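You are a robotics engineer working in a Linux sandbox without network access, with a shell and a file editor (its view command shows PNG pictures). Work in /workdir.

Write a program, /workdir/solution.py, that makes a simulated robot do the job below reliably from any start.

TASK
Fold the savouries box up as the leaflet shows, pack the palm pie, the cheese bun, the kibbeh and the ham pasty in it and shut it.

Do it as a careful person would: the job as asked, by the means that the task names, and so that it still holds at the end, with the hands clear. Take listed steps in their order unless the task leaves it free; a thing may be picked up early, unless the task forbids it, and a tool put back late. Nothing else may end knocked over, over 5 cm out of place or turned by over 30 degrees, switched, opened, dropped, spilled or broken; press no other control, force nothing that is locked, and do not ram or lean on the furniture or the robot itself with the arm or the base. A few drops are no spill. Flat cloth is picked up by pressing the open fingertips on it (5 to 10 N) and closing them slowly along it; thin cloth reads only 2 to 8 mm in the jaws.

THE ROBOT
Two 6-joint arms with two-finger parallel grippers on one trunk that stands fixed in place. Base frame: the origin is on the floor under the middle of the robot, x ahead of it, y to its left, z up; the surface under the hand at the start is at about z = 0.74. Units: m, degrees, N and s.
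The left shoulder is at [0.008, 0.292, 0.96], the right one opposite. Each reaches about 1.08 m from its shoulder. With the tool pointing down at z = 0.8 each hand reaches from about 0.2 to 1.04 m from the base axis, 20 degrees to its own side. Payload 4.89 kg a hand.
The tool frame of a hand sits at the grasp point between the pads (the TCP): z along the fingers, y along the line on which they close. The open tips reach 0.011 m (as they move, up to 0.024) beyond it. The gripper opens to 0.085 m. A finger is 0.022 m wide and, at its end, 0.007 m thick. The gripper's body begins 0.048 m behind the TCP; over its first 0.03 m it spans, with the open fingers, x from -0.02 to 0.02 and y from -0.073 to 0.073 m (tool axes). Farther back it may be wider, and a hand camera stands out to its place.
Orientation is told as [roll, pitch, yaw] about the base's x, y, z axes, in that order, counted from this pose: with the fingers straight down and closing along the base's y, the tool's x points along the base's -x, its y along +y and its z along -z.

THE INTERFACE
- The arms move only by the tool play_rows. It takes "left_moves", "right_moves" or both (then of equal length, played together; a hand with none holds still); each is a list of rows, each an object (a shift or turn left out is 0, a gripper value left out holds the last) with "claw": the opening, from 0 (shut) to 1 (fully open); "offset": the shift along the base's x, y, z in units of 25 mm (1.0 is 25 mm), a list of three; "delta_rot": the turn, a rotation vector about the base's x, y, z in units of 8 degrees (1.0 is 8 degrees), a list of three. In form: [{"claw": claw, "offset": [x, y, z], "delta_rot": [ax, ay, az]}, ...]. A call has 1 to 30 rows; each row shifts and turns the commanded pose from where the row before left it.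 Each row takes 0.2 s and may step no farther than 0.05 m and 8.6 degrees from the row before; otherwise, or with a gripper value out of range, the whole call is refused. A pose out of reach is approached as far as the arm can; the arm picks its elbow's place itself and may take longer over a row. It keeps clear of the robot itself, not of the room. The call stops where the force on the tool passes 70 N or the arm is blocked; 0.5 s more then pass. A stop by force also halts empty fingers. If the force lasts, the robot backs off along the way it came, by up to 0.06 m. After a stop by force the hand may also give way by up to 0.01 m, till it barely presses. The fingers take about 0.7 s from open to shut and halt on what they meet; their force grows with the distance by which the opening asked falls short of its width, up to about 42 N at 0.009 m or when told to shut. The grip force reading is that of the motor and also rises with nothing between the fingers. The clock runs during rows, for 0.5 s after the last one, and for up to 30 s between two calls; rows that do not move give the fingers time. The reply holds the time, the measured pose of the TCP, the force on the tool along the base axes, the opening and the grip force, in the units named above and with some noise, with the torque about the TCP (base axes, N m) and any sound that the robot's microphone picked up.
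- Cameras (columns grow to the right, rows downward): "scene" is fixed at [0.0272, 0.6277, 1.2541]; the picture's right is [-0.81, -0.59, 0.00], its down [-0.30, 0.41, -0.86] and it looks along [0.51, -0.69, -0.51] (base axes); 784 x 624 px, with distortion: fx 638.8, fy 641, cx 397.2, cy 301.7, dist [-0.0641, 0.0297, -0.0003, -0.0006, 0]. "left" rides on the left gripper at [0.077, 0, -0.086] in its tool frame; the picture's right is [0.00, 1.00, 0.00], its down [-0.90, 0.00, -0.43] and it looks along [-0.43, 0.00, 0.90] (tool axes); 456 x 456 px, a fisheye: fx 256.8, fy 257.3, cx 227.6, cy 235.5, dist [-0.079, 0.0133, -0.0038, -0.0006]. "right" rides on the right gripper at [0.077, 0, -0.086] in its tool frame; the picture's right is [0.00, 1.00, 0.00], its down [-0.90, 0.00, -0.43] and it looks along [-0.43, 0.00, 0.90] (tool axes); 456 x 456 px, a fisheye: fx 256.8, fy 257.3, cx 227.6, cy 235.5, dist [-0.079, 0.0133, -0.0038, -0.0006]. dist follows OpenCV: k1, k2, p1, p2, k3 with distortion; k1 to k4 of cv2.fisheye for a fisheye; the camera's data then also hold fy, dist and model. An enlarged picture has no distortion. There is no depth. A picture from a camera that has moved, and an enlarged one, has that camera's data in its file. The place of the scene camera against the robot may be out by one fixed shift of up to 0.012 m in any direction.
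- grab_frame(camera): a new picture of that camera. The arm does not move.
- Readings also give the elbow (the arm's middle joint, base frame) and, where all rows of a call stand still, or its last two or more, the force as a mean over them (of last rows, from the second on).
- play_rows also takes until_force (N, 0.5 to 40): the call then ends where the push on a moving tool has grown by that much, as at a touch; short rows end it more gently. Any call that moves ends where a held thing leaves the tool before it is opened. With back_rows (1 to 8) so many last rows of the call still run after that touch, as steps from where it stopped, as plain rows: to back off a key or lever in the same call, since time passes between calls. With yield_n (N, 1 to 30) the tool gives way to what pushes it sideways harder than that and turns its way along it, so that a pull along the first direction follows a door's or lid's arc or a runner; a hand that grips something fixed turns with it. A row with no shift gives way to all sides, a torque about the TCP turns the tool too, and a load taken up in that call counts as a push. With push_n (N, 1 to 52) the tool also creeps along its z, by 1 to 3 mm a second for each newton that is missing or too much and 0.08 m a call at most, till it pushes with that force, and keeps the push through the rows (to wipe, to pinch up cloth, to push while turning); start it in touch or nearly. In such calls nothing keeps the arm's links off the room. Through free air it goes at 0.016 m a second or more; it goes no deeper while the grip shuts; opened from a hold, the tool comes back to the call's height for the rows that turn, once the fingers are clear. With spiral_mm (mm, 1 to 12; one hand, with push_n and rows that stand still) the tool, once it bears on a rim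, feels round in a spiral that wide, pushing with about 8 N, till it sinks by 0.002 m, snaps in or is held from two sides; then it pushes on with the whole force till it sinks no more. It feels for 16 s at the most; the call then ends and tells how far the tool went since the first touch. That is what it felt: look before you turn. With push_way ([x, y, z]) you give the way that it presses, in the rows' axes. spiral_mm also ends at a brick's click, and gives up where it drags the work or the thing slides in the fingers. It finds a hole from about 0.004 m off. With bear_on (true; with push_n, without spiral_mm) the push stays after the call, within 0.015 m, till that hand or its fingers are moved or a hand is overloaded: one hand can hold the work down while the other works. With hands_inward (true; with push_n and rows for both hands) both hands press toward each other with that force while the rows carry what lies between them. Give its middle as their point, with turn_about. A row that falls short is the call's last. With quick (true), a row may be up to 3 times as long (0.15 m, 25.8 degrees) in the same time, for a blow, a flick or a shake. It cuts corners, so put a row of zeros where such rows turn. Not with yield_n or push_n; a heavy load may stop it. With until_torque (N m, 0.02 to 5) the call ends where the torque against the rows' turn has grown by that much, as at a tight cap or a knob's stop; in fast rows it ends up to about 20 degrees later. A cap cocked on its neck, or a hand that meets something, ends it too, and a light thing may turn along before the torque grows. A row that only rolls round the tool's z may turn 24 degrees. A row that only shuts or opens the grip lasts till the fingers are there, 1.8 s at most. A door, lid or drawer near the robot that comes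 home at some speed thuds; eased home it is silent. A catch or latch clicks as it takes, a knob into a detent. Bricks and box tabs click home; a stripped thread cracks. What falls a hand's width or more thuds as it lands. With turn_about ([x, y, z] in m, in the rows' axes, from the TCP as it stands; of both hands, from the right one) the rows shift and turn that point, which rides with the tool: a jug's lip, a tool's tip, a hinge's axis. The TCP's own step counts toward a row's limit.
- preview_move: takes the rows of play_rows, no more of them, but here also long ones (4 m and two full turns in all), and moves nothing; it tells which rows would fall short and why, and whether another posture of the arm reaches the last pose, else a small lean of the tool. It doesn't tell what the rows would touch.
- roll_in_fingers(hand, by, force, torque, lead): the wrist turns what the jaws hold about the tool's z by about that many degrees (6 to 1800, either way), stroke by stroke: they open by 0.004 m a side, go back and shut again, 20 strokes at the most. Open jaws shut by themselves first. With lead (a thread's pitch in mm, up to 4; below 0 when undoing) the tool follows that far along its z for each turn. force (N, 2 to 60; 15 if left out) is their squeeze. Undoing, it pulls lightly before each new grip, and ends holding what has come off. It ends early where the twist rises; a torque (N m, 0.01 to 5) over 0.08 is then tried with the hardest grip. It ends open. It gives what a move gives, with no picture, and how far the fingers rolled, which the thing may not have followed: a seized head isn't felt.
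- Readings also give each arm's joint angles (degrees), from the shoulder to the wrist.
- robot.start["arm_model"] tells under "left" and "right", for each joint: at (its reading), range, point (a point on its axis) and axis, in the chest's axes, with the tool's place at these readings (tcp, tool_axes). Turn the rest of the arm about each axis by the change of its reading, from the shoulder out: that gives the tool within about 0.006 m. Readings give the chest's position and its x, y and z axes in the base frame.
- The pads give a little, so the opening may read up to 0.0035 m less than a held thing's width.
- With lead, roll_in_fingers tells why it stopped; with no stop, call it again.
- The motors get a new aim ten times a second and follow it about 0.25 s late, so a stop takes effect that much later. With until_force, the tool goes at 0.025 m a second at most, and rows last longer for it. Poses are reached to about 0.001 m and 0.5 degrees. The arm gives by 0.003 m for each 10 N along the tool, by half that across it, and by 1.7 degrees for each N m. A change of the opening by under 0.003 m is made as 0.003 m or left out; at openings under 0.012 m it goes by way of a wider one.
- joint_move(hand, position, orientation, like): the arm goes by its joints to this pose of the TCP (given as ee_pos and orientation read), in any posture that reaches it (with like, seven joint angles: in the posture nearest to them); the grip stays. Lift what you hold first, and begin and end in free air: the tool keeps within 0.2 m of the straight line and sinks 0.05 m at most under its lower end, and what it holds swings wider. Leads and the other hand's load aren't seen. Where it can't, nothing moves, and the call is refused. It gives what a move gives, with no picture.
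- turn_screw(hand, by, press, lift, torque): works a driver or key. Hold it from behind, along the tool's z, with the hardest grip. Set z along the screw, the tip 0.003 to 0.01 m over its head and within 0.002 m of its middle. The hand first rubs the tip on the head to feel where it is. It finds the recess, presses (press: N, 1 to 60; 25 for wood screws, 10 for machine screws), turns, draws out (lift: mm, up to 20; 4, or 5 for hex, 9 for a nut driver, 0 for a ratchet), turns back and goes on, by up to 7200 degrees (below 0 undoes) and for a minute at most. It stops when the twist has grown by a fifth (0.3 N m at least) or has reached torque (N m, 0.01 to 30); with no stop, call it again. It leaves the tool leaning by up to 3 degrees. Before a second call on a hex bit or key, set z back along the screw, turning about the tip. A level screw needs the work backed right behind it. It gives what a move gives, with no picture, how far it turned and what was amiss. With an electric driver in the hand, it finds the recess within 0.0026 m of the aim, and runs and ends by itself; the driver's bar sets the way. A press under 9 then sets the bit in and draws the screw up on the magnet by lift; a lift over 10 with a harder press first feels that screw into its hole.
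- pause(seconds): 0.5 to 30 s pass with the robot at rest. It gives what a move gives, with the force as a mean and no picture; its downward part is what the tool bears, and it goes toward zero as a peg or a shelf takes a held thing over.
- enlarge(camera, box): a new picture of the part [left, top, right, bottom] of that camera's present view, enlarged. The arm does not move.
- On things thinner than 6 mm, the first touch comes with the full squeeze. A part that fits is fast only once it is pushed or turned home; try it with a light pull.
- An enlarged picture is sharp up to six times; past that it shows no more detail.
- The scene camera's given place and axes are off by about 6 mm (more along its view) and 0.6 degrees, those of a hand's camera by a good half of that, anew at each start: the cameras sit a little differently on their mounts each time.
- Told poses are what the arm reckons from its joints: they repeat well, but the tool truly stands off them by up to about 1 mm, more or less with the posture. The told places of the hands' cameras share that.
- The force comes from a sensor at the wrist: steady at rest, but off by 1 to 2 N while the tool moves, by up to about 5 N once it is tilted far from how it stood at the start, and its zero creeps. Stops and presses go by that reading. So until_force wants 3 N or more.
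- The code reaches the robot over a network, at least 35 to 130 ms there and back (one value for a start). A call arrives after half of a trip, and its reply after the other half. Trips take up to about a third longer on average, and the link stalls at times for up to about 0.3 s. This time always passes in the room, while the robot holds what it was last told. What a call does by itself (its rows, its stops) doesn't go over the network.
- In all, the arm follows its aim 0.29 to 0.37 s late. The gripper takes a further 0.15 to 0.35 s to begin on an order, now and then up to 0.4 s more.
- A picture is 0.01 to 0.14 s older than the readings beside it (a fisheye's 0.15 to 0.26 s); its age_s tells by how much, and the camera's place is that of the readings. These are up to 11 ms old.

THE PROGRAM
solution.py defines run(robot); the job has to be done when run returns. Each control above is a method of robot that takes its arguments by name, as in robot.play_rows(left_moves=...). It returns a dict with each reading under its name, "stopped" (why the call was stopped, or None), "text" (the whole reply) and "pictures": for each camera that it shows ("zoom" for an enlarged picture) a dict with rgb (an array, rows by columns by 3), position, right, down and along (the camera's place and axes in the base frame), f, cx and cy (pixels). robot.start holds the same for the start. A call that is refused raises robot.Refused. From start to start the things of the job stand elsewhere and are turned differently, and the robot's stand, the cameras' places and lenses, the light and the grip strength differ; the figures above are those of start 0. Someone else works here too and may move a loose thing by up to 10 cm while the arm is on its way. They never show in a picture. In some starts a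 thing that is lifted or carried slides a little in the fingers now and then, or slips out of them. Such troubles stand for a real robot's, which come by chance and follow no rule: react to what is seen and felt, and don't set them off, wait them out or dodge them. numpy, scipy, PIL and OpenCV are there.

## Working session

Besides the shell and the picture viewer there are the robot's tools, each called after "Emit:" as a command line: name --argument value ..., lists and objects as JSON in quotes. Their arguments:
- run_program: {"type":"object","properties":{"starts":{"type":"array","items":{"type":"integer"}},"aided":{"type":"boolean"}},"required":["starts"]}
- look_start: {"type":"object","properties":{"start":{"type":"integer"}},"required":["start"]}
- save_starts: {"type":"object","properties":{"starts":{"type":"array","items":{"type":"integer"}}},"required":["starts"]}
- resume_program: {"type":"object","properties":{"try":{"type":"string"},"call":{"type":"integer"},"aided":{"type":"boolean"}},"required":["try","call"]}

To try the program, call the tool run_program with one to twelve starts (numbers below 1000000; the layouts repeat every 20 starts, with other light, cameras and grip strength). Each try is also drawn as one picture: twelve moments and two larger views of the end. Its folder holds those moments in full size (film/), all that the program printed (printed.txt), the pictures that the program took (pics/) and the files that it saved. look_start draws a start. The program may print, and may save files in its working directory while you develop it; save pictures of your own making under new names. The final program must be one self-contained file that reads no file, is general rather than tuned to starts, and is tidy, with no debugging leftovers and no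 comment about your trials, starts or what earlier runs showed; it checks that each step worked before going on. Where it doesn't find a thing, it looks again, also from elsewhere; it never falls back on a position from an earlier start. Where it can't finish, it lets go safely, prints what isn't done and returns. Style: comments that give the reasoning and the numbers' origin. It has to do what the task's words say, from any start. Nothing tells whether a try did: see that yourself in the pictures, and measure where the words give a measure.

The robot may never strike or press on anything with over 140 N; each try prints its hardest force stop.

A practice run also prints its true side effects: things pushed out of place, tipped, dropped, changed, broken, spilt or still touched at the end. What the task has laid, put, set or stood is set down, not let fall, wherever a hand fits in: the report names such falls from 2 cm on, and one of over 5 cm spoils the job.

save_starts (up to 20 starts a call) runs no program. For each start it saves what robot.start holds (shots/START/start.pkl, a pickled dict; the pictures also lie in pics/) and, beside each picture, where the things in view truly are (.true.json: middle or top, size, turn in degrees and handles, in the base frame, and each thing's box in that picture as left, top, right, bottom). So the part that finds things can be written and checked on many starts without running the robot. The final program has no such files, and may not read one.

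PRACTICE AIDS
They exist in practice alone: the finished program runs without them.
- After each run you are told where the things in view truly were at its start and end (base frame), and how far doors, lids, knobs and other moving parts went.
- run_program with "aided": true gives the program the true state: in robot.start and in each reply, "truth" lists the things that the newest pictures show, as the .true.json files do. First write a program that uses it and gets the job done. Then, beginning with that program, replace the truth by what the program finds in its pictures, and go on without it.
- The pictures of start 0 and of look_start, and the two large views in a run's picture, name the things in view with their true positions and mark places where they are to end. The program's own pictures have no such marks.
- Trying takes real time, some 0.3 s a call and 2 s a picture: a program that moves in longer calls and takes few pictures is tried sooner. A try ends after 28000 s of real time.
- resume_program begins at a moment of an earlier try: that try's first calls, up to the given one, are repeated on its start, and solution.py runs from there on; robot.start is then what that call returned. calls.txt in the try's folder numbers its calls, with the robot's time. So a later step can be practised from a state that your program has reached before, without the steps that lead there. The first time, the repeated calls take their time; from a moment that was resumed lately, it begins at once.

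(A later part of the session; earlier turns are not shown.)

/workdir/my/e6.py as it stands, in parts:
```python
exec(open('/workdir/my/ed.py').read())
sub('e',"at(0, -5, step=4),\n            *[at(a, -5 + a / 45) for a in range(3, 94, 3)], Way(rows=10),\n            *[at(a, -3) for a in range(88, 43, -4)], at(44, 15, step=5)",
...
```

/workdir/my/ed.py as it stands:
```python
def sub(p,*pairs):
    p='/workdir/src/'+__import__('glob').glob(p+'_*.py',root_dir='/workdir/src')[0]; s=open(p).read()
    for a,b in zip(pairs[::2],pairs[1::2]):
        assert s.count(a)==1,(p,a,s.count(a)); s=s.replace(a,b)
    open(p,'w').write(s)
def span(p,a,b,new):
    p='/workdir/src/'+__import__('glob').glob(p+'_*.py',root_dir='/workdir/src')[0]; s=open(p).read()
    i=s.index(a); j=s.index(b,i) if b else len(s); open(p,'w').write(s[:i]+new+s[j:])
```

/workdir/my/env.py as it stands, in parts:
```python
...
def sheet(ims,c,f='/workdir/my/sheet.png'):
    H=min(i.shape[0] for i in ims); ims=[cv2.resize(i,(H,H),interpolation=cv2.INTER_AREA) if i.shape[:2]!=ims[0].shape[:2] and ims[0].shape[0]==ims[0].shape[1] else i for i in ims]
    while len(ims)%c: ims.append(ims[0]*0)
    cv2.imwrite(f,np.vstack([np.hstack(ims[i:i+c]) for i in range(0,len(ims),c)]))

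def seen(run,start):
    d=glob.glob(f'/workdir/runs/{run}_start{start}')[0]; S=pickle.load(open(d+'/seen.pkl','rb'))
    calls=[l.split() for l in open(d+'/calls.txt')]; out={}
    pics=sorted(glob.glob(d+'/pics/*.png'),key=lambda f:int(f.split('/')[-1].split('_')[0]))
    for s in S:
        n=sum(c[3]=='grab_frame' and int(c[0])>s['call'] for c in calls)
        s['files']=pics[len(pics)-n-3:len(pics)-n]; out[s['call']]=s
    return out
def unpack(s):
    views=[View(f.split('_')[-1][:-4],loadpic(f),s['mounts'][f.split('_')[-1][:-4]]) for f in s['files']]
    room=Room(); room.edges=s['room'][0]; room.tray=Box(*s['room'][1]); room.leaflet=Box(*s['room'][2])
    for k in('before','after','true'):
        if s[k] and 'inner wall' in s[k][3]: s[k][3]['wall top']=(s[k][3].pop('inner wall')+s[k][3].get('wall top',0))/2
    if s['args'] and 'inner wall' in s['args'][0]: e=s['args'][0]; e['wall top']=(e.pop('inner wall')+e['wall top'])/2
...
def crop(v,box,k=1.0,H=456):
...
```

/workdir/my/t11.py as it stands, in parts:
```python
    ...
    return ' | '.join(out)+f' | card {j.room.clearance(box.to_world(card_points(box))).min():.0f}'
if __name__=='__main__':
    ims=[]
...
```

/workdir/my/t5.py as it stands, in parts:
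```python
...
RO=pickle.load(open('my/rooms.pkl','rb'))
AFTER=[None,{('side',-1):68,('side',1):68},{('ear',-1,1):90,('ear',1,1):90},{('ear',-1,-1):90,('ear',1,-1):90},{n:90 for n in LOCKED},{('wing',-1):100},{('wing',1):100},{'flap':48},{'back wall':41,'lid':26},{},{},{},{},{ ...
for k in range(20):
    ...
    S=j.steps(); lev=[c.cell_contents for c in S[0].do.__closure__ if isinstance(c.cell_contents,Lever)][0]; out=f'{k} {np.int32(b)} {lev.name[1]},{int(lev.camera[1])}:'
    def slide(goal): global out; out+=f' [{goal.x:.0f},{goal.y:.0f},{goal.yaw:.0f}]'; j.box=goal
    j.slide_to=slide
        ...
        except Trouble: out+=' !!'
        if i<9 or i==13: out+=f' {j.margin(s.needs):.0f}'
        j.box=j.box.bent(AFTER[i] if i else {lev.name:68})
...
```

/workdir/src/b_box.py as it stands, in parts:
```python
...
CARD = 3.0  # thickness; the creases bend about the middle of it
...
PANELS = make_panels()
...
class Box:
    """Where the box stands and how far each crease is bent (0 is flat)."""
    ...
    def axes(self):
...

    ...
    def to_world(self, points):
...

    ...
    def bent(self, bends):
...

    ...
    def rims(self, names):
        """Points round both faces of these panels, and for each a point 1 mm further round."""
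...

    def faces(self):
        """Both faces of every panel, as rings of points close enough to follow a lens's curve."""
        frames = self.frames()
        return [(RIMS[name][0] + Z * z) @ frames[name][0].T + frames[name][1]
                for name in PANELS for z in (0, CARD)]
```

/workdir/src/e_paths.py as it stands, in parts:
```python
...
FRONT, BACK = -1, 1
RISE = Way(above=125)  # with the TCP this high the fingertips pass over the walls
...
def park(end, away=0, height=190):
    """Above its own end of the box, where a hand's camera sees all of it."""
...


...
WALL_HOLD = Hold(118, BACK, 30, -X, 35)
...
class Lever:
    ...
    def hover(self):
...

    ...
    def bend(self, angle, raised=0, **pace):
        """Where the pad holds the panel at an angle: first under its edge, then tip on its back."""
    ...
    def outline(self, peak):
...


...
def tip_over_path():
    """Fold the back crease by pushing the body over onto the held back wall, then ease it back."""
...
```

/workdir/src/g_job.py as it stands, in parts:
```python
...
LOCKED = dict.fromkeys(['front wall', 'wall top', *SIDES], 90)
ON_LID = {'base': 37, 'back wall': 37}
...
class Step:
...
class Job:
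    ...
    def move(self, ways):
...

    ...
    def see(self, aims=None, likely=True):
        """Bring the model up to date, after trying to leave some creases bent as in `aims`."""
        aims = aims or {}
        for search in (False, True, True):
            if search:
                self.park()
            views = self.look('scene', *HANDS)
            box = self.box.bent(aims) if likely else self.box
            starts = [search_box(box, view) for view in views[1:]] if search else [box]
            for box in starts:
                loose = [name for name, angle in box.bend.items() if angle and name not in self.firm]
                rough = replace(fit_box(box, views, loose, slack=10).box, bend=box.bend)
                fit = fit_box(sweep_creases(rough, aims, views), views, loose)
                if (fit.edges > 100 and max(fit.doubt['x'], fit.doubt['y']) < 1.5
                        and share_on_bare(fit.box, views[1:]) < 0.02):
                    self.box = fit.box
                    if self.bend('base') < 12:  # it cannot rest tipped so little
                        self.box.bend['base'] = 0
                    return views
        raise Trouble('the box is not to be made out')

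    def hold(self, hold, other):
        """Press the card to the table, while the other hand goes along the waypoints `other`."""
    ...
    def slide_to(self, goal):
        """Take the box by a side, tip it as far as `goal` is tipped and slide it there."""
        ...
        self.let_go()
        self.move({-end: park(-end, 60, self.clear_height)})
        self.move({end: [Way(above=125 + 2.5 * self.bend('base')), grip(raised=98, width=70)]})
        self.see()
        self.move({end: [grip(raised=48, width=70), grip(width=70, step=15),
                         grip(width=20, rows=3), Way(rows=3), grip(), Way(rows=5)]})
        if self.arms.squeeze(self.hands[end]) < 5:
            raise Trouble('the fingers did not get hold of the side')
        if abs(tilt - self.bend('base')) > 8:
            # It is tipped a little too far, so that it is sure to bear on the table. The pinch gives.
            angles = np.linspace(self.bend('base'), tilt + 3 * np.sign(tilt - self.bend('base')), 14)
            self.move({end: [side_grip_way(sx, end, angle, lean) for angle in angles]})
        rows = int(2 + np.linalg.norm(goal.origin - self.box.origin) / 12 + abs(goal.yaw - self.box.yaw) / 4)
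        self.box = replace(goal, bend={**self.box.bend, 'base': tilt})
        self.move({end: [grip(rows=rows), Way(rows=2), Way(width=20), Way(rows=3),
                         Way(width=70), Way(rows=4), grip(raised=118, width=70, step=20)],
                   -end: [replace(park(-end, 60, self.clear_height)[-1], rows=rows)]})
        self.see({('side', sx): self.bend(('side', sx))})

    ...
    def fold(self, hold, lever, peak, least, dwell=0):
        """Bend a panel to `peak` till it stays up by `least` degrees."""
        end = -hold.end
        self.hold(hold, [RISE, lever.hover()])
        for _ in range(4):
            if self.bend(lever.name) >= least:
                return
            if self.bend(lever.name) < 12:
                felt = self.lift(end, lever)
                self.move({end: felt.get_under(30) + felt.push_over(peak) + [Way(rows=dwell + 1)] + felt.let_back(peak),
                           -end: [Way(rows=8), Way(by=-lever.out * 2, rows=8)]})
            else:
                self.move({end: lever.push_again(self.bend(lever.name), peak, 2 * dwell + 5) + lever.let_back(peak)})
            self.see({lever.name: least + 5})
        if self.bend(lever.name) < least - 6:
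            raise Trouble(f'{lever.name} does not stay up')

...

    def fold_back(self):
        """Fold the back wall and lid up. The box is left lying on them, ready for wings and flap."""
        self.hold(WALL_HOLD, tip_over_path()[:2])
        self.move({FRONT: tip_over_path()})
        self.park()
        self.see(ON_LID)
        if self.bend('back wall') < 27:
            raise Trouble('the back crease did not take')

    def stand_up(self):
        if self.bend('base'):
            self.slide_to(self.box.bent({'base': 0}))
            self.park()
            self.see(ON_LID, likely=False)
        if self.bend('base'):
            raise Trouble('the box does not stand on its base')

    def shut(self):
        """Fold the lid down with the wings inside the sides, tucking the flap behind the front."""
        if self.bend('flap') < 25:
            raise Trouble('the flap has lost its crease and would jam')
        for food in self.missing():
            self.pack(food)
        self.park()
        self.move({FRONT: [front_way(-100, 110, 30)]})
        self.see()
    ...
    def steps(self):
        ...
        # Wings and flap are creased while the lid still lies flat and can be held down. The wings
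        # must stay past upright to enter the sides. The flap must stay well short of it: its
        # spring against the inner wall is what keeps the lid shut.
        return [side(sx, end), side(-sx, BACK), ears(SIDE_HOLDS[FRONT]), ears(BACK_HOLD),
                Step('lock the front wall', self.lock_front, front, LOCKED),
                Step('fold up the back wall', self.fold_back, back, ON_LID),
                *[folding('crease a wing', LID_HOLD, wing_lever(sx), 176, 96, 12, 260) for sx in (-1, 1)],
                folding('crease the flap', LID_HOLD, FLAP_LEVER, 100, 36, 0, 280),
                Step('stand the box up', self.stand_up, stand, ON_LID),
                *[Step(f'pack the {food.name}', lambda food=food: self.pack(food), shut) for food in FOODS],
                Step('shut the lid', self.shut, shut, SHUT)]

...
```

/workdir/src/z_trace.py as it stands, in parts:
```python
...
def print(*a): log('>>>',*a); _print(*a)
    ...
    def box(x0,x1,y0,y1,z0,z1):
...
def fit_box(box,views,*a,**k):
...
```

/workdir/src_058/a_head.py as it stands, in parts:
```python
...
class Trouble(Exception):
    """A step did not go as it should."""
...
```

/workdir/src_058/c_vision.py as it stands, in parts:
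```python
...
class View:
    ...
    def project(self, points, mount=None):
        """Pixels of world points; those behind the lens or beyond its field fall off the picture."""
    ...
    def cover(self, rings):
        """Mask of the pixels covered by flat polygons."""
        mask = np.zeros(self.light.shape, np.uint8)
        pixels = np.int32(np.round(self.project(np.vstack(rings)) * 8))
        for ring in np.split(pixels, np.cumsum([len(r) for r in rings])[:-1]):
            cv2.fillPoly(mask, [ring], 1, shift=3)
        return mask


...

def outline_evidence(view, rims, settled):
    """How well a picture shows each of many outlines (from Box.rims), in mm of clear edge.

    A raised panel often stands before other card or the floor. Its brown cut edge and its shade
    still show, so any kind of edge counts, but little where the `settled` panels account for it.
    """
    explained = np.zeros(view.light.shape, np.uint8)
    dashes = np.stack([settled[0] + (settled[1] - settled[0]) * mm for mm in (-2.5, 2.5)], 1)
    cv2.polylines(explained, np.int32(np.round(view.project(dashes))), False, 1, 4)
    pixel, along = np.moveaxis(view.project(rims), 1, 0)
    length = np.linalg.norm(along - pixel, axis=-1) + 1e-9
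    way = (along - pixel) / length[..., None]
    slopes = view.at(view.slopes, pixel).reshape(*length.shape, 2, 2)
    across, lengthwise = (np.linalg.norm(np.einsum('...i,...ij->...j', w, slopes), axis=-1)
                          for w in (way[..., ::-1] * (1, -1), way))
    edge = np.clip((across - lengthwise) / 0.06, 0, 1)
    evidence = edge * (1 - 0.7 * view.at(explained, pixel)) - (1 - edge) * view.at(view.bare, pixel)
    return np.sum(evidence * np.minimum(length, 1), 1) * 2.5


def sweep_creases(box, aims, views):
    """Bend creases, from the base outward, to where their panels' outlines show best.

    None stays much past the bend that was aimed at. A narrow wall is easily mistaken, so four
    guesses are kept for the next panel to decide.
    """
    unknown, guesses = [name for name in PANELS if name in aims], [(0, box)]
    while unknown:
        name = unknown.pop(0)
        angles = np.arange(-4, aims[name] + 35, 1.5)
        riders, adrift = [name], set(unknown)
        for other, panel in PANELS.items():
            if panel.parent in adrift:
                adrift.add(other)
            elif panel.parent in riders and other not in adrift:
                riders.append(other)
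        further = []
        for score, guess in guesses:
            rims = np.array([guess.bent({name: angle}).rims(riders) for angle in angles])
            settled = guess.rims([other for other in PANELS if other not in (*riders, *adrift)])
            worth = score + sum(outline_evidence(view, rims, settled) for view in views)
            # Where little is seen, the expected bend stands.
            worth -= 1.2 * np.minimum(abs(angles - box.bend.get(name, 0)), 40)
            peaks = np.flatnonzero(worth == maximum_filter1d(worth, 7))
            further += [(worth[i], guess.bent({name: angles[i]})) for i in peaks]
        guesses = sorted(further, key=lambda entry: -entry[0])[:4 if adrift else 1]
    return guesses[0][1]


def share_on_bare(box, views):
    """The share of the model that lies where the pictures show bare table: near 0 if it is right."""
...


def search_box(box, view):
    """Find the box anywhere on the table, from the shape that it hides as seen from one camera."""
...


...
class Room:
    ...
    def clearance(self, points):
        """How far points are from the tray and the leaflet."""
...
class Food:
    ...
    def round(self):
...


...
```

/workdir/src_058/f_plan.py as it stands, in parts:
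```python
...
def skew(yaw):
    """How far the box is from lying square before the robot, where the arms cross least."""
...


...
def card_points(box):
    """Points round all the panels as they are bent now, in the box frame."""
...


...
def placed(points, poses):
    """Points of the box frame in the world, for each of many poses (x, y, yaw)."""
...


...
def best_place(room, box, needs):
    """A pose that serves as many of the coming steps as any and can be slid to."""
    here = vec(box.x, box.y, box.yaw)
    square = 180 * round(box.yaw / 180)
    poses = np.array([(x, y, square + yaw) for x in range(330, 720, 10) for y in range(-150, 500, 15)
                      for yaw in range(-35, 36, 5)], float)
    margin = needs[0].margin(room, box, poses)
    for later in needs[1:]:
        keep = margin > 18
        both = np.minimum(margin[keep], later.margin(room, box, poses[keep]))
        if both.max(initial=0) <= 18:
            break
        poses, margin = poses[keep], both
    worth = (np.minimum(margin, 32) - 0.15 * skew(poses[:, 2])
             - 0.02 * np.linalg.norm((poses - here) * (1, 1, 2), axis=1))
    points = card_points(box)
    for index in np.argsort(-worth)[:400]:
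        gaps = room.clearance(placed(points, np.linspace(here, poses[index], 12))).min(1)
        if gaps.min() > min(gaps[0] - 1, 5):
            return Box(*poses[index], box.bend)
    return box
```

```bash
cd /workdir && awk '/DONE 9/{p=1} /DONE 13/{p=0} !p' runs/061_start36/log.txt | cut -c1-190
```

```text
survey (541.0 88.9 -9.8) {-1: 'right', 1: 'left'} err(-0.1 -0.6 -0.0)
#114 237s hold:1248<fold_back L(-1 117 128)w0g20.2 R(-0 -114 106)w70 FW=90 IW=97 LBE=89 LS=89 RBE=88 RS=89 WT=82 
  see#118  [e697 d0.2 b0.000] err(0.2 -0.0 -0.3) LBE=85/89 0.3s LFE=90
#119 240s hold:1250<fold_back L(-0 117 3)F(-5 -3 15)w0g20.6  
#120 241s hold:1254<fold_back L(-0 118 3)F(-5 -3 32)w0g20.2  
#121 242s hold:1254<fold_back L(-0 117 3)F(0 -1 34)w0g20.9  
  see#125  [e551 d0.2 b0.001] err(0.6 -0.1 -0.1) LBE=85/89 0.3s RFE=90
#128 261s fold_back:1450 L(-0 118 3)F(0 -0 34)w0g20.3 R(-1 -39 184)w70 tilt 36 BW=36 
#129 263s let_go:1265<park L(-2 117 104)w0g20.5 tilt 36  
#130 267s park:1274<fold_back L(-1 259 179)w85 R(-0 -139 179)w85 tilt 36  
      trim left [-1.  -1.1 -0.4] 0.1deg
  see#134  [e426 d0.3 b0.000] err(-0.2 0.1 -0.2)  0.6s 
== DONE 5 fold up the back wall at call 134, 268s
#135 271s hold:1248<fold L(-108 240 132)w47 R(-1 166 127)F(1 -1 3)w0g19.6 tilt 36  
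  see#139  [e500 d0.2 b0.000] err(-0.4 -0.1 -0.2)  0.3s 
#140 275s hold:1250<fold R(-0 166 6)F(-1 -4 18)w0g15.7 tilt 36  
#141 276s hold:1254<fold R(-0 166 6)F(-3 -5 33)w0g15.8 tilt 36  
#142 276s hold:1254<fold R(-0 166 6)F(-2 -0 37)w0g16.2 tilt 36  
  see#146  [e364 d0.3 b0.000] err(0.2 0.2 -0.1)  0.3s 
#147 281s lift:1347<fold L(-97 239 2)F(-14 1 5)w50g7.2 R(-1 166 6)F(3 -1 36)w0g16.5 tilt 36  
#148 284s lift:1355<fold L(-90 239 24)F(-13 2 2)w50g6.9 R(-0 166 6)F(3 -1 36)w0g16.5 tilt 36 LLW=29 
#150 296s fold:1369 L(-56 239 104)w47 R(-0 166 6)F(0 0 36)w0g15.9 tilt 36 LLW=97 
#155 301s let_go:1265<park R(-2 167 102)w0g19.5 tilt 36  
#156 304s park:1274<see L(-0 259 254)w85 R(-1 -139 254)w85 tilt 36  
  see#160  [e351 d0.3 b0.040] [e562 d0.3 b0.000] err(0.4 0.6 0.0) LLW=116/97 0.9s 
== DONE 6 crease a wing at call 160, 305s
#161 308s hold:1248<fold L(108 239 132)w47 R(-2 165 128)F(1 -1 3)w0g19.8 tilt 36  
  see#165  [e389 d0.2 b0.000] err(-0.6 0.8 -0.1) LLW=116/97 0.3s 
#166 312s hold:1250<fold R(-1 166 6)F(-2 -4 18)w0g15.8 tilt 36  
#167 314s hold:1254<fold R(-1 166 6)F(-4 -5 33)w0g16.4 tilt 36  
#168 315s hold:1254<fold R(-1 166 6)F(-1 -1 36)w0g16.2 tilt 36  
  see#172  [e285 d0.3 b0.000] err(0.4 0.8 0.1) LLW=116/97 0.3s 
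#173 319s lift:1347<fold L(96 239 2)F(13 -1 -0)w50g6.8 R(-1 166 6)F(-5 -3 38)w0g16.3 tilt 36  
#174 322s lift:1355<fold L(89 239 26)F(11 -1 1)w50g5.4 R(-1 166 6)F(-6 -2 38)w0g16.3 tilt 36 RLW=33 
#176 334s fold:1369 L(55 239 104)w47 R(-1 166 6)F(-0 -0 36)w0g16.0 tilt 36 RLW=97 
  see#180  [e255 d0.3 b0.000] err(0.3 0.4 -0.1) LLW=115/97 0.3s 
== DONE 7 crease a wing at call 180, 335s
#181 341s lift:1347<fold L(-0 307 2)F(-1 14 1)w50g7.5 R(-1 166 6)F(-2 -6 38)w0g16.3 tilt 36  
#182 344s lift:1355<fold L(-0 299 26)F(-0 12 3)w50g6.6 R(-1 166 6)F(-2 -7 38)w0g16.2 tilt 36 LF=32 
#183 350s fold:1369 L(-0 294 103)w48 R(-1 166 6)F(-2 -1 37)w0g16.2 tilt 36 LF=47 
  see#187  [e299 d0.3 b0.000] err(0.4 0.7 -0.2) LLW=115/97 0.3s 
== DONE 8 crease the flap at call 187, 351s
#188 354s let_go:1265<slide_to R(-2 167 102)w0g20.1 tilt 36  
#189 358s slide_to:1323<stand_up L(0 260 253)w85 tilt 36  
#190 361s slide_to:1324<stand_up R(-82 51 165)w70 tilt 35  
      trim right [-0.1  1.6 -0. ] 0.2deg
  see#194  [e496 d0.3 b0.000] err(-0.5 0.0 -0.3) LLW=115/97 0.3s 
#195 368s slide_to:1326<stand_up R(-82 19 72)w3g21.0 tilt 35  
#196 372s slide_to:1333<stand_up R(-81 -10 22)F(1 0 13)w3g21.2 BW=34 
#197 377s slide_to:1336<stand_up L(-0 260 253)w85 R(-82 -47 134)F(1 -1 3)w70  
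  see#201  [e716 d0.2 b0.000] err(0.3 -0.3 -0.1) LLW=114/97 0.3s 
#202 381s park:1274<stand_up L(0 259 254)w85 R(-0 -140 254)w85  
  see#206  [e638 d0.3 b0.000] err(0.5 -1.0 -0.1) LLW=113/97 0.6s 
== DONE 13 pack the ham pasty at call 328, 547s
#329 550s park:1274<missing L(-0 259 254)w85 R(-0 -141 255)w85  
  see#333  [e739 d0.3 b0.000] err(0.7 -0.4 0.0) LLW=112/97 0.3s 
  food#333 palm pie foot 3.0 (566 64 99) err(1.8 1.6 0.0) true in box(26 -23 17) tilt 0
  food#333 cheese bun foot 3.0 (576 118 56) err(1.6 -3.5 0.0) true in box(26 37 17) tilt 0
  food#333 kibbeh foot 3.0 (506 65 46) err(1.0 0.4 3.9) true in box(-33 -30 17) tilt 0
  food#333 ham pasty foot 3.0 (516 126 46) err(-0.2 -0.2 5.2) true in box(-32 32 14) tilt 0
#334 553s park:1274<shut L(-0 259 254)w85 R(-0 -140 255)w85  
#335 554s shut:1471 R(-0 -109 105)F(2 -2 3)w70  
  see#339  [e641 d0.2 b0.000] err(0.2 0.1 -0.0) LLW=112/97 0.4s 
#341 569s shut:1474 L(1 56 73)w86g1.3 R(-0 -93 37)F(2 -3 3)w70 BW=90 lid=45 RBE=90 
#342 571s shut:1476 L(1 51 67)w86 lid=57 
#343 572s shut:1476 L(1 48 63)w85 lid=65 
#344 578s shut:1479 R(-0 -80 56)F(-0 -3 7)w70g1.4 BW=88 lid=68 LF=100 
#345 582s shut:1481 L(1 47 54)F(-3 0 3)w86g0.8 R(-0 -80 56)F(-0 -3 6)w70g0.9 lid=83 LF=98 
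#346 584s shut:1483 R(-1 -101 108)w70 LF=92 
#347 586s shut:1484 L(2 45 51)w85 lid=88 LF=90 
#348 589s shut:1485 R(-1 -56 60)w70 lid=91 LF=88 
#349 591s shut:1486 L(1 116 145)w85  
#350 594s shut:1487 L(1 259 178)w85 R(-1 -56 57)w70  
#351 597s shut:1490 R(-1 -140 180)w85  
      trim left [ 1.1 -1.7 -1.3] 0.2deg
  see#356  [e652 d0.2 b0.000] err(0.6 -0.4 -0.2) LLW=112/97 LBE=84/90 RBE=84/90 0.9s 
== DONE 14 shut the lid at call 356, 602s
>>> The box is folded, packed and shut.
```

```bash
cd /workdir; cat my/t6.py; python my/t6.py 061:36:146 061:36:160 061:36:180 061:36:206
```

```text
exec(open('/workdir/my/env.py').read())
ims=[]
for a in sys.argv[1:]:
    r,k,c=a.split(':'); s=seen(r,k)[int(c)]; views,room,b0,b1,t=unpack(s)
    ims+=[crop(v,b1) for v in views]
sheet(ims,3)
```

View /workdir/my/sheet.png

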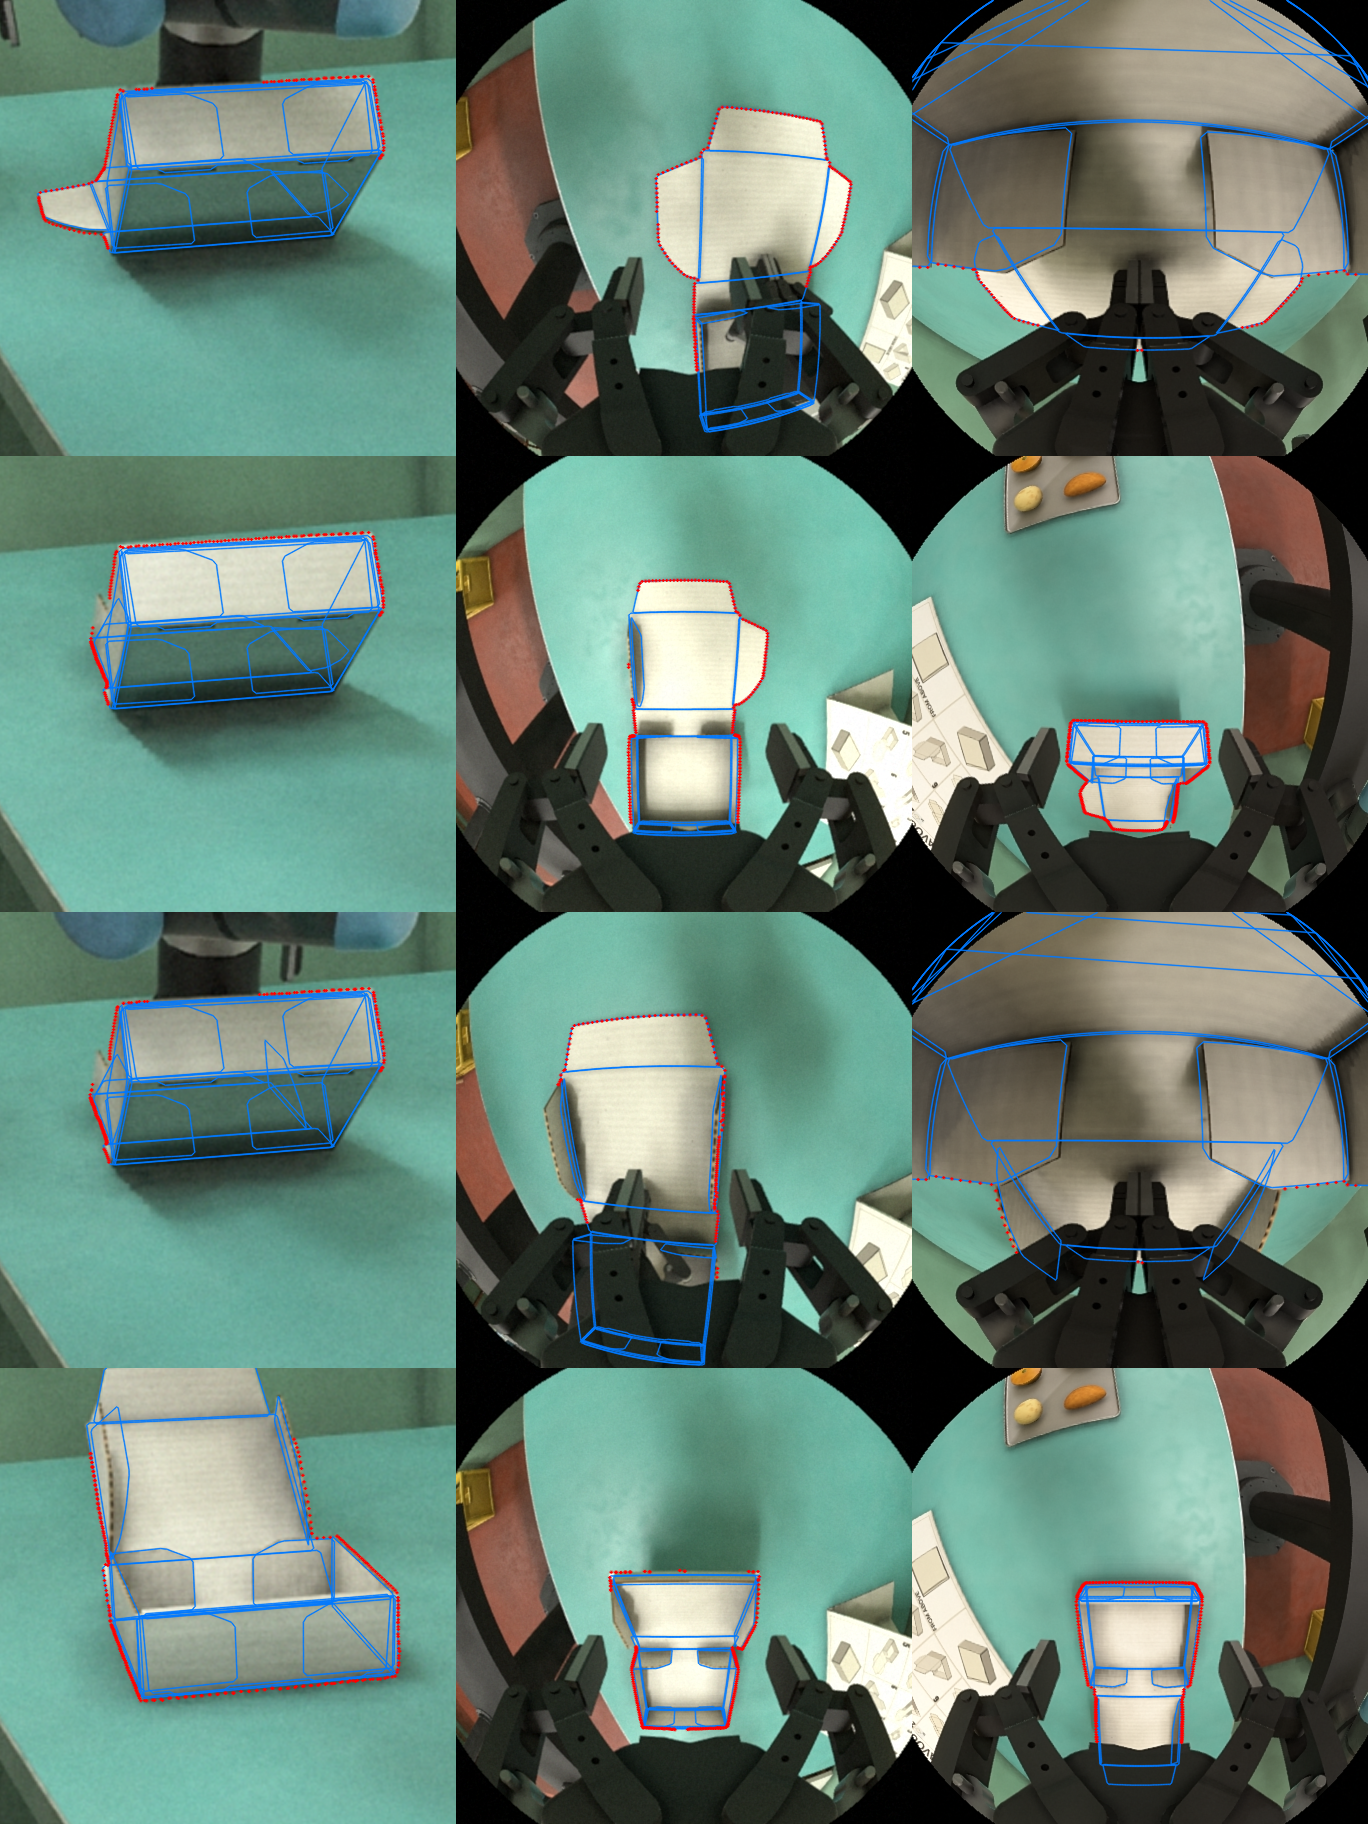

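```bash
cd /workdir && cat > my/t18.py <<'E'
exec(open('/workdir/my/env.py').read())
s=seen('061',36)[160]; pics=sorted(glob.glob('/workdir/runs/061_start36/pics/*.png'),key=lambda f:int(f.split('/')[-1].split('_')[0]))
i=pics.index(s['files'][0]); s['files']=pics[i-3:i]
views,room,b0,b1,t=unpack(s)
aims=s['args'][0]; box=b0.bent(aims); loose=[n for n,a in box.bend.items() if a and n not in s['firm']]
rough=replace(fit_box(box,views,loose,slack=10).box,bend=box.bend); sw=sweep_creases(rough,aims,views); fit=fit_box(sw,views,loose)
print(sw.bend,fit.box.bend,[share_on_bare(fit.box,[v]) for v in views])
ims=[crop(v,fit.box) for v in views]
for v in views:
    im=np.uint8(v.rgb[...,::-1]); c=v.cover(fit.box.faces())>0; im[v.bare]=(0,160,0); im[v.bare&c]=(0,0,255); im[~v.bare&c]//=2
    ims.append(cv2.resize(im,(456,456)))
sheet(ims,3)
E
python my/t18.py
```

```text
{('side', -1): 89.5, ('side', 1): 89.5, ('ear', -1, 1): np.float64(85.10484508083321), ('ear', 1, 1): np.float64(87.37187503554425), ('ear', -1, -1): 89.5, ('ear', 1, -1): 89.5, 'front wall': 89.5, 'wall top': 89.5, 'base': np.float64(35.95979566903284), 'back wall': np.float64(36.00104058057905), ('wing', -1): np.float64(96.5)} {('side', -1): 89.5, ('side', 1): 89.5, ('ear', -1, 1): np.float64(85.1618272535418), ('ear', 1, 1): np.float64(87.59498890411722), ('ear', -1, -1): 89.5, ('ear', 1, -1): 89.5, 'front wall': 89.5, 'wall top': 89.5, 'base': np.float64(36.012424757461666), 'back wall': np.float64(35.83581281985415), ('wing', -1): np.float64(94.99899901746564)} [np.float64(0.11205598370094783), np.float64(2.0176748315241517e-05), np.float64(0.052826822516148876)]
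```

View /workdir/my/sheet.png

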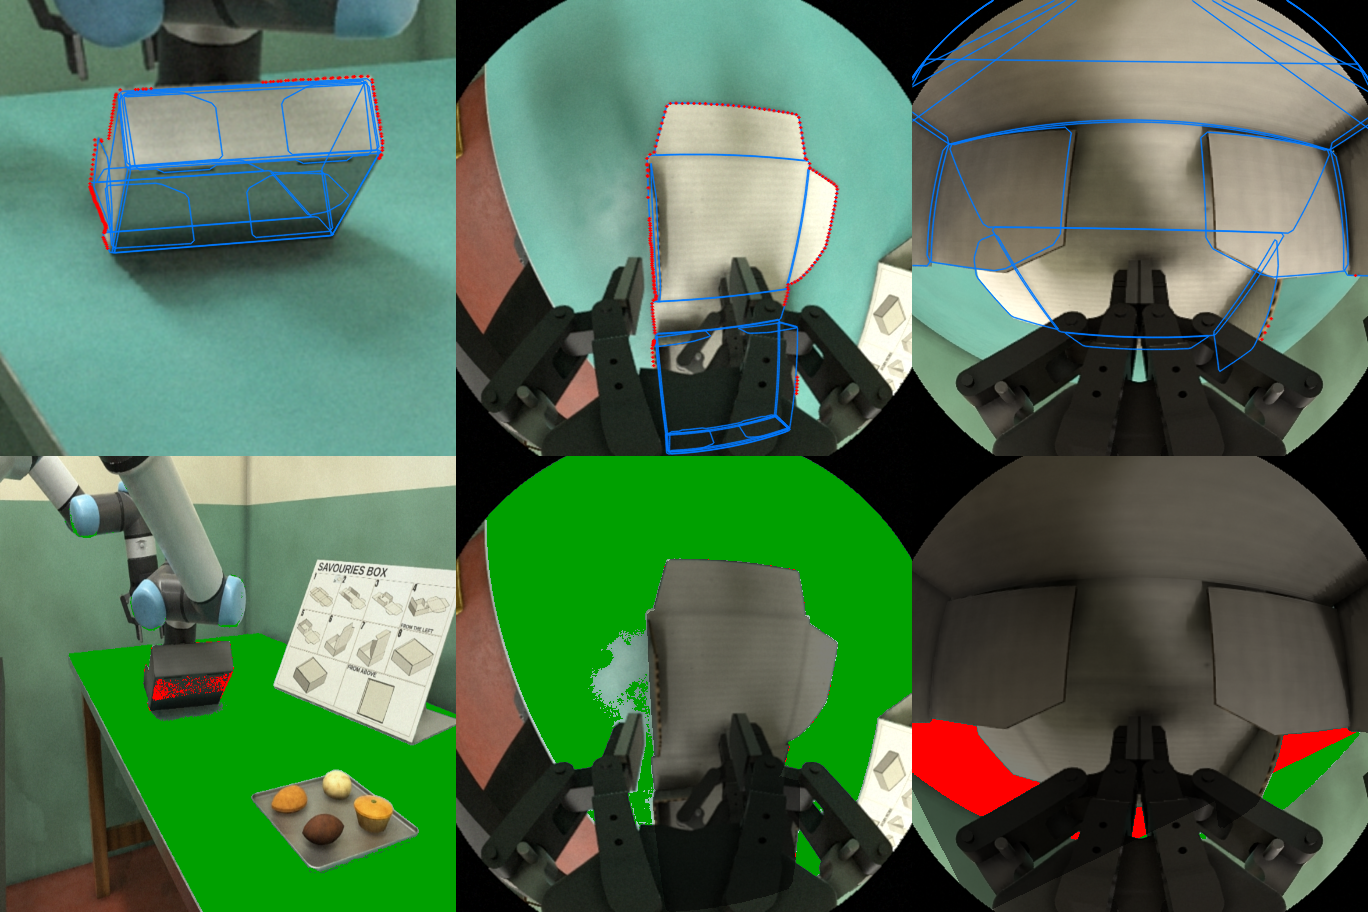

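```bash
cd /workdir && cat > my/t19.py <<'E'
# offline: crease errors of see() on logged pictures
exec(open('/workdir/my/env.py').read())
from multiprocessing import Pool
from collections import defaultdict
def one(a):
    r,k=a; out=[]
    for c,s in seen(r,k).items():
        if not s['args'] or not s['true'] or len(s['files'])<3: continue
        aims=s['args'][0]
        if 'flap' in aims and 'lid' in aims: continue
        views,room,b0,b1,t=unpack(s)
        if np.linalg.norm(b0.origin-b1.origin)>15: continue
        box=b0.bent(aims); loose=[n for n,a in box.bend.items() if a and n not in s['firm']]
        rough=replace(fit_box(box,views,loose,slack=10).box,bend=box.bend); fit=fit_box(sweep_creases(rough,aims,views),views,loose)
        for n in aims:
            if n in t.bend: out.append((n if isinstance(n,str) else n[0],fit.box.bend[n]-t.bend[n],f'{r}:{k}:{c}',n,round(t.bend[n]),share_on_bare(fit.box,views[1:])))
    return out
if __name__=='__main__':
    J=[(d.split('/')[-1][:3],int(d.split('start')[1])) for r in sys.argv[1:] for d in sorted(glob.glob(f'/workdir/runs/{r}_start*'))]
    R=sum(Pool(2).map(one,J),[]); D=defaultdict(list)
    for r in R: D[r[0]].append(r[1])
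    for n,e in D.items(): e=np.array(e); print(n,len(e),f'med {np.median(e):.1f} mad {np.median(abs(e)):.1f} p90 {np.percentile(abs(e),90):.1f} >8: {np.sum(abs(e)>8)}')
    print([(r[2],r[3],r[4],round(r[1])) for r in R if abs(r[1])>10]); print('bare',sorted(round(r[5],3) for r in R)[-5:])
E
python - <<'E'
exec(open('/workdir/my/ed.py').read())
sub('c',"""        mask = np.zeros(self.light.shape, np.uint8)
        pixels = np.int32(np.round(self.project(np.vstack(rings)) * 8))
        for ring in np.split(pixels, np.cumsum([len(r) for r in rings])[:-1]):
            cv2.fillPoly(mask, [ring], 1, shift=3)
""","""        mask = np.zeros(self.light.shape, np.uint8)
        for ring in rings:
            # A ring behind the lens would come out as one round the whole picture.
            if (ring.mean(0) - self.place) @ self.axes[:, 2] > 0:
                cv2.fillPoly(mask, [np.int32(np.round(self.project(ring) * 8))], 1, shift=3)
""")
E
export OMP_NUM_THREADS=1; time python my/t19.py 056 058 061
```

```text
side 241 med -0.5 mad 0.7 p90 1.5 >8: 0
ear 72 med 0.5 mad 0.9 p90 1.9 >8: 0
front wall 38 med -0.7 mad 1.0 p90 1.2 >8: 0
wall top 38 med -0.3 mad 0.6 p90 15.7 >8: 8
wing 42 med -0.4 mad 1.2 p90 2.0 >8: 1
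flap 18 med -0.5 mad 0.6 p90 1.3 >8: 0
back wall 36 med 0.1 mad 0.9 p90 3.6 >8: 0
lid 34 med 1.1 mad 2.8 p90 17.0 >8: 14
base 2 med -0.1 mad 0.2 p90 0.2 >8: 0
[('056:34:139', 'wall top', 90, -19), ('056:34:195', 'lid', 25, -12), ('056:36:113', 'wall top', 90, -16), ('056:36:169', 'lid', 0, 19), ('056:37:223', 'lid', 32, -16), ('056:44:220', 'lid', 0, 12), ('056:45:141', 'wall top', 90, -17), ('056:45:203', 'lid', 0, 13), ('056:51:120', 'wall top', 90, -16), ('056:51:195', 'lid', 28, -15), ('056:52:194', 'lid', 1, 16), ('058:36:113', 'wall top', 90, -17), ('058:36:169', 'lid', 1, 16), ('058:38:196', 'lid', 1, 15), ('058:40:170', 'lid', 0, 18), ('058:41:152', 'wall top', 90, -16), ('058:41:208', 'lid', 0, 19), ('058:42:164', 'wall top', 90, -16), ('058:42:226', 'lid', 1, 15), ('058:45:196', 'lid', 1, 17), ('058:51:126', 'wall top', 90, -16), ('058:51:202', 'lid', 0, 15), ('061:36:160', ('wing', -1), 97, 19)]
bare [np.float64(0.003), np.float64(0.003), np.float64(0.003), np.float64(0.003), np.float64(0.003)]
real	0m59.910s
user	1m54.896s
sys	0m0.810s
```

```bash
cd /workdir && cp src/c_vision.py /tmp/c_vision.bak && cp src/b_box.py /tmp/b_box.bak && python - <<'E'
exec(open('/workdir/my/ed.py').read())
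sub('b',"""    def faces(self):""","""    def hides(self, names, eye, points):
        \"\"\"Which points lie behind one of these panels, as seen from `eye`.\"\"\"
        frames, hidden = self.frames(), np.zeros(points.shape[:-1], bool)
        for name in names:
            (axes, shift), outline = frames[name], PANELS[name].outline
            near, far = (eye - shift) @ axes - Z * CARD / 2, (points - shift) @ axes - Z * CARD / 2
            through = (near[2] * far[..., 2] < 0) & (abs(far[..., 2]) > CARD)
            spot = near + (far - near) * (abs(near[2]) / (abs(near[2]) + abs(far[..., 2:])))
            inside = (spot[..., :2] > outline.min(0) + 2) & (spot[..., :2] < outline.max(0) - 2)
            hidden |= through & inside.all(-1)
        return hidden

    def faces(self):""")
sub('c',"def outline_evidence(view, rims, settled):","def outline_evidence(view, rims, box, settled):",
"""    dashes = np.stack([settled[0] + (settled[1] - settled[0]) * mm for mm in (-2.5, 2.5)], 1)
""","""    start, further = box.rims(settled)
    dashes = np.stack([start + (further - start) * mm for mm in (-2.5, 2.5)], 1)
""","""    return np.sum(evidence * np.minimum(length, 1), 1) * 2.5""","""    return np.sum(evidence * np.minimum(length, 1) * ~box.hides(settled, view.place, rims[:, 0]), 1) * 2.5""",
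"settled = guess.rims([other for other in PANELS if other not in (*riders, *adrift)])","settled = [other for other in PANELS if other not in (*riders, *adrift)]",
"outline_evidence(view, rims, settled) for","outline_evidence(view, rims, guess, settled) for")
E
export OMP_NUM_THREADS=1; time python my/t19.py 056 058 061
```

```text
side 241 med -0.5 mad 0.7 p90 1.5 >8: 0
ear 72 med 0.5 mad 0.9 p90 1.9 >8: 0
front wall 38 med -0.7 mad 0.9 p90 1.3 >8: 0
wall top 38 med 0.0 mad 0.8 p90 16.3 >8: 14
wing 42 med -0.4 mad 1.2 p90 1.8 >8: 0
flap 18 med -0.5 mad 0.6 p90 1.3 >8: 0
back wall 36 med 0.4 mad 0.9 p90 3.6 >8: 0
lid 34 med 0.9 mad 2.8 p90 17.0 >8: 14
base 2 med -0.1 mad 0.2 p90 0.2 >8: 0
[('056:30:141', 'wall top', 90, -16), ('056:34:139', 'wall top', 90, -19), ('056:34:195', 'lid', 25, -12), ('056:35:138', 'wall top', 90, -16), ('056:36:113', 'wall top', 90, -16), ('056:36:169', 'lid', 0, 19), ('056:37:142', 'wall top', 90, -16), ('056:37:223', 'lid', 32, -16), ('056:44:139', 'wall top', 90, -16), ('056:44:220', 'lid', 0, 12), ('056:45:141', 'wall top', 90, -17), ('056:45:203', 'lid', 0, 16), ('056:51:120', 'wall top', 90, -16), ('056:51:195', 'lid', 28, -15), ('056:52:194', 'lid', 1, 16), ('058:36:113', 'wall top', 90, -17), ('058:36:169', 'lid', 1, 16), ('058:38:140', 'wall top', 90, -16), ('058:38:196', 'lid', 1, 15), ('058:40:170', 'lid', 0, 18), ('058:41:152', 'wall top', 90, -16), ('058:41:208', 'lid', 0, 19), ('058:42:164', 'wall top', 90, -16), ('058:42:226', 'lid', 1, 15), ('058:45:140', 'wall top', 90, -17), ('058:45:196', 'lid', 1, 17), ('058:51:126', 'wall top', 90, -16), ('058:51:202', 'lid', 0, 15)]
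bare [np.float64(0.003), np.float64(0.003), np.float64(0.003), np.float64(0.003), np.float64(0.003)]
real	1m20.621s
user	2m36.358s
sys	0m0.577s
```

```bash
cd /workdir && python - <<'E'
exec(open('/workdir/my/ed.py').read())
sub('g',"""            starts = [search_box(box, view) for view in views[1:]] if search else [box]
            for box in starts:
""","""            # Once the back crease is bent, the box rests either on its base or on its lid.
            shapes = [box, box.bent({'base': 0 if box.bend.get('base') else box.bend.get('back wall', 0)})]
            for box in [search_box(shape, view) for shape in shapes for view in views[1:]] if search else [box]:
""",
"tilt + 3 * np.sign","tilt + 1.5 * np.sign")
span('g','    def fold_back','    def shut','''    def fold_back(self):
        """Fold the back wall and lid up. The box is left lying on them, ready for wings and flap."""
        if self.bend('back wall') < 27:
            self.hold(WALL_HOLD, tip_over_path()[:2])
            self.box = self.box.bent(ON_LID)
            self.move({FRONT: tip_over_path()})
            self.park()
            self.see(ON_LID)
        if self.bend('back wall') < 27:
            raise Trouble('the back crease did not take')

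    def tip_to(self, tilt):
        """Lay the box on its lid (by the bend of the back crease) or stand it on its base (0)."""
        if abs(self.bend('base') - tilt) > 12:
            self.slide_to(self.box.bent({'base': tilt}))
        if abs(self.bend('base') - tilt) > 12:
            raise Trouble('the box does not rest the right way up')

''')
sub('g',"""        end = -hold.end
        self.hold(hold, [RISE, lever.hover()])
""","""        end = -hold.end
        self.tip_to(self.bend('back wall'))  # the panel has to lie flat on the table
        self.hold(hold, [RISE, lever.hover()])
""","Step('stand the box up', self.stand_up, stand, ON_LID)","Step('stand the box up', lambda: self.tip_to(0), stand, ON_LID)",
"if abs(tilt - self.bend('base')) > 8:","if abs(tilt - self.bend('base')) > 12:")
s=open('my/t5.py').read()
s=s.replace("{n:90 for n in LOCKED},{('wing',-1):100},{('wing',1):100},{'flap':48},{'back wall':41,'lid':26},","{n:90 for n in LOCKED},ON_LID,{('wing',-1):100},{('wing',1):100},{'flap':48},{'base':0},").replace("if i<9 or i==13","if i<10 or i==14").replace("out+=f' [{goal","out+=f' [{goal")
open('my/t5.py','w').write(s)
E
export OMP_NUM_THREADS=1; time python my/t5.py
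```

```text
0 [469 -33  24] -1,1: 19 19 19 10 19 50 12 12 [470,-30,0] 72 85 42 2s
1 [426 181  -3] 1,1: 7 7 [470,345,-15] 21 25 [480,210,-5] 23 19 23 22 43 40 42 2s
2 [428 223  -6] 1,1: 54 [530,390,0] 38 32 [480,210,-5] 23 23 19 23 22 43 40 42 2s
3 [516  64  18] -1,1: 47 47 47 46 10 32 13 13 7 70 42 0s
4 [435 197  41] -1,1: 62 [440,105,-15] 21 21 21 21 21 21 [440,105,0] 42 89 77 42 3s
5 [463 300   6] 1,1: 51 [500,270,-5] 28 26 32 12 [570,150,15] 31 41 49 49 37 42 3s
6 [425 138  11] -1,1: 11 11 [490,195,-5] 27 39 24 23 32 26 46 45 42 2s
7 [480 281 -47] -1,1: 30 [500,165,-30] 24 24 [480,210,-5] 61 21 19 23 22 43 40 42 7s
8 [427  94 -12] -1,1: 62 62 23 38 31 77 8 35 80 87 67 0s
9 [528  41 -24] -1,1: 25 25 25 25 25 50 52 21 77 81 42 0s
10 [462 169  17] -1,1: 56 56 [450,90,-15] 49 56 32 60 44 33 79 91 51 2s
11 [ 418  319 -174] 1,1: 43 7 26 [400,120,-215] 33 32 [380,345,-180] 56 55 40 56 56 34 6s
12 [528 195 -27] -1,1: 27 [480,195,-10] 27 27 27 27 24 40 19 40 40 40 2s
13 [571 190  -9] -1,1: 26 20 47 [520,165,-10] 32 25 25 32 27 32 32 32 1s
14 [504 126  35] -1,1: 52 [470,150,-10] 50 31 51 28 45 34 28 69 64 42 2s
15 [473 208  19] -1,1: 30 30 !! -16 10 [480,210,-5] 25 19 23 22 43 40 49 4s
16 [541  90  -9] -1,1: 62 62 89 82 16 48 55 40 72 73 73 0s
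17 [414 271 -20] 1,1: 28 [520,240,-15] 46 46 46 31 [520,150,0] 36 42 42 58 50 35 4s
18 [593 204  61] -1,1: 15 [520,165,-10] 35 35 35 27 25 35 27 35 35 35 2s
19 [380 236  19] 1,1: 62 [480,150,20] 30 27 30 29 48 [530,60,20] 32 32 72 50 30 2s
real	0m46.231s
user	0m34.854s
sys	0m11.362s
```

```bash
cd /workdir && python - <<'E'
exec(open('/workdir/my/ed.py').read())
span('f',"    margin = needs[0].margin(room, box, poses)\n    for later","\n\n\n" if False else None,'''    margin = needs[0].margin(room, box, poses)
    poses, margin = poses[margin > -8], margin[margin > -8]
    points = card_points(box)
    least = min(room.clearance(box.to_world(points)).min() - 1, 5)
    for share in np.linspace(0.1, 0.9, 9):
        clear = room.clearance(placed(points, here + (poses - here) * share)).min(1) > least
        poses, margin = poses[clear], margin[clear]
    for later in needs[1:]:
        keep = margin > 18
        both = np.minimum(margin[keep], later.margin(room, box, poses[keep]))
        if both.max(initial=0) <= 18:
            break
        poses, margin = poses[keep], both
    worth = (np.minimum(margin, 32) - 0.15 * skew(poses[:, 2])
             - 0.02 * np.linalg.norm((poses - here) * (1, 1, 2), axis=1))
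    return Box(*poses[worth.argmax()], box.bend) if len(poses) else box


''')
E
export OMP_NUM_THREADS=1; time python my/t5.py
```

```text
0 [469 -33  24] -1,1: 19 19 19 10 19 50 12 12 [470,-30,0] 72 85 42 3s
1 [426 181  -3] 1,1: 7 7 [470,345,-15] 21 25 [480,210,-5] 23 19 23 22 43 40 42 3s
2 [428 223  -6] 1,1: 54 [530,390,0] 38 32 [480,210,-5] 23 23 19 23 22 43 40 42 3s
3 [516  64  18] -1,1: 47 47 47 46 10 32 13 13 7 70 42 0s
4 [435 197  41] -1,1: 62 [440,105,-15] 21 21 21 21 21 21 [440,105,0] 42 89 77 42 5s
5 [463 300   6] 1,1: 51 [500,270,-5] 28 26 32 12 [570,150,15] 31 41 49 49 37 42 4s
6 [425 138  11] -1,1: 11 11 [490,195,-5] 27 39 24 23 32 26 46 45 42 2s
7 [480 281 -47] -1,1: 30 [500,165,-30] 24 24 [480,210,-5] 61 21 19 23 22 43 40 42 10s
8 [427  94 -12] -1,1: 62 62 23 38 31 77 8 35 80 87 67 0s
9 [528  41 -24] -1,1: 25 25 25 25 25 50 52 21 77 81 42 0s
10 [462 169  17] -1,1: 56 56 [450,90,-15] 49 56 32 60 44 33 79 91 51 2s
11 [ 418  319 -174] 1,1: 43 7 26 [400,120,-215] 33 [440,210,-205] 24 24 7 9 [380,345,-180] 56 56 34 5s
12 [528 195 -27] -1,1: 27 [480,195,-10] 27 27 27 27 24 40 19 40 40 40 2s
13 [571 190  -9] -1,1: 26 20 47 [520,165,-10] 32 25 25 32 27 32 32 32 1s
14 [504 126  35] -1,1: 52 [470,150,-10] 50 31 51 28 45 34 28 69 64 42 3s
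15 [473 208  19] -1,1: 30 30 [480,195,-10] 24 24 24 24 47 19 48 42 42 1s
16 [541  90  -9] -1,1: 62 62 89 82 16 48 55 40 72 73 73 0s
17 [414 271 -20] 1,1: 28 [520,240,-15] 46 46 46 31 [520,150,0] 36 42 42 58 50 35 5s
18 [593 204  61] -1,1: 15 [520,165,-10] 35 35 35 27 25 35 27 35 35 35 3s
19 [380 236  19] 1,1: 62 [480,150,20] 30 27 30 29 48 [530,60,20] 32 32 72 50 30 3s
real	0m57.682s
user	0m43.805s
sys	0m13.858s
```

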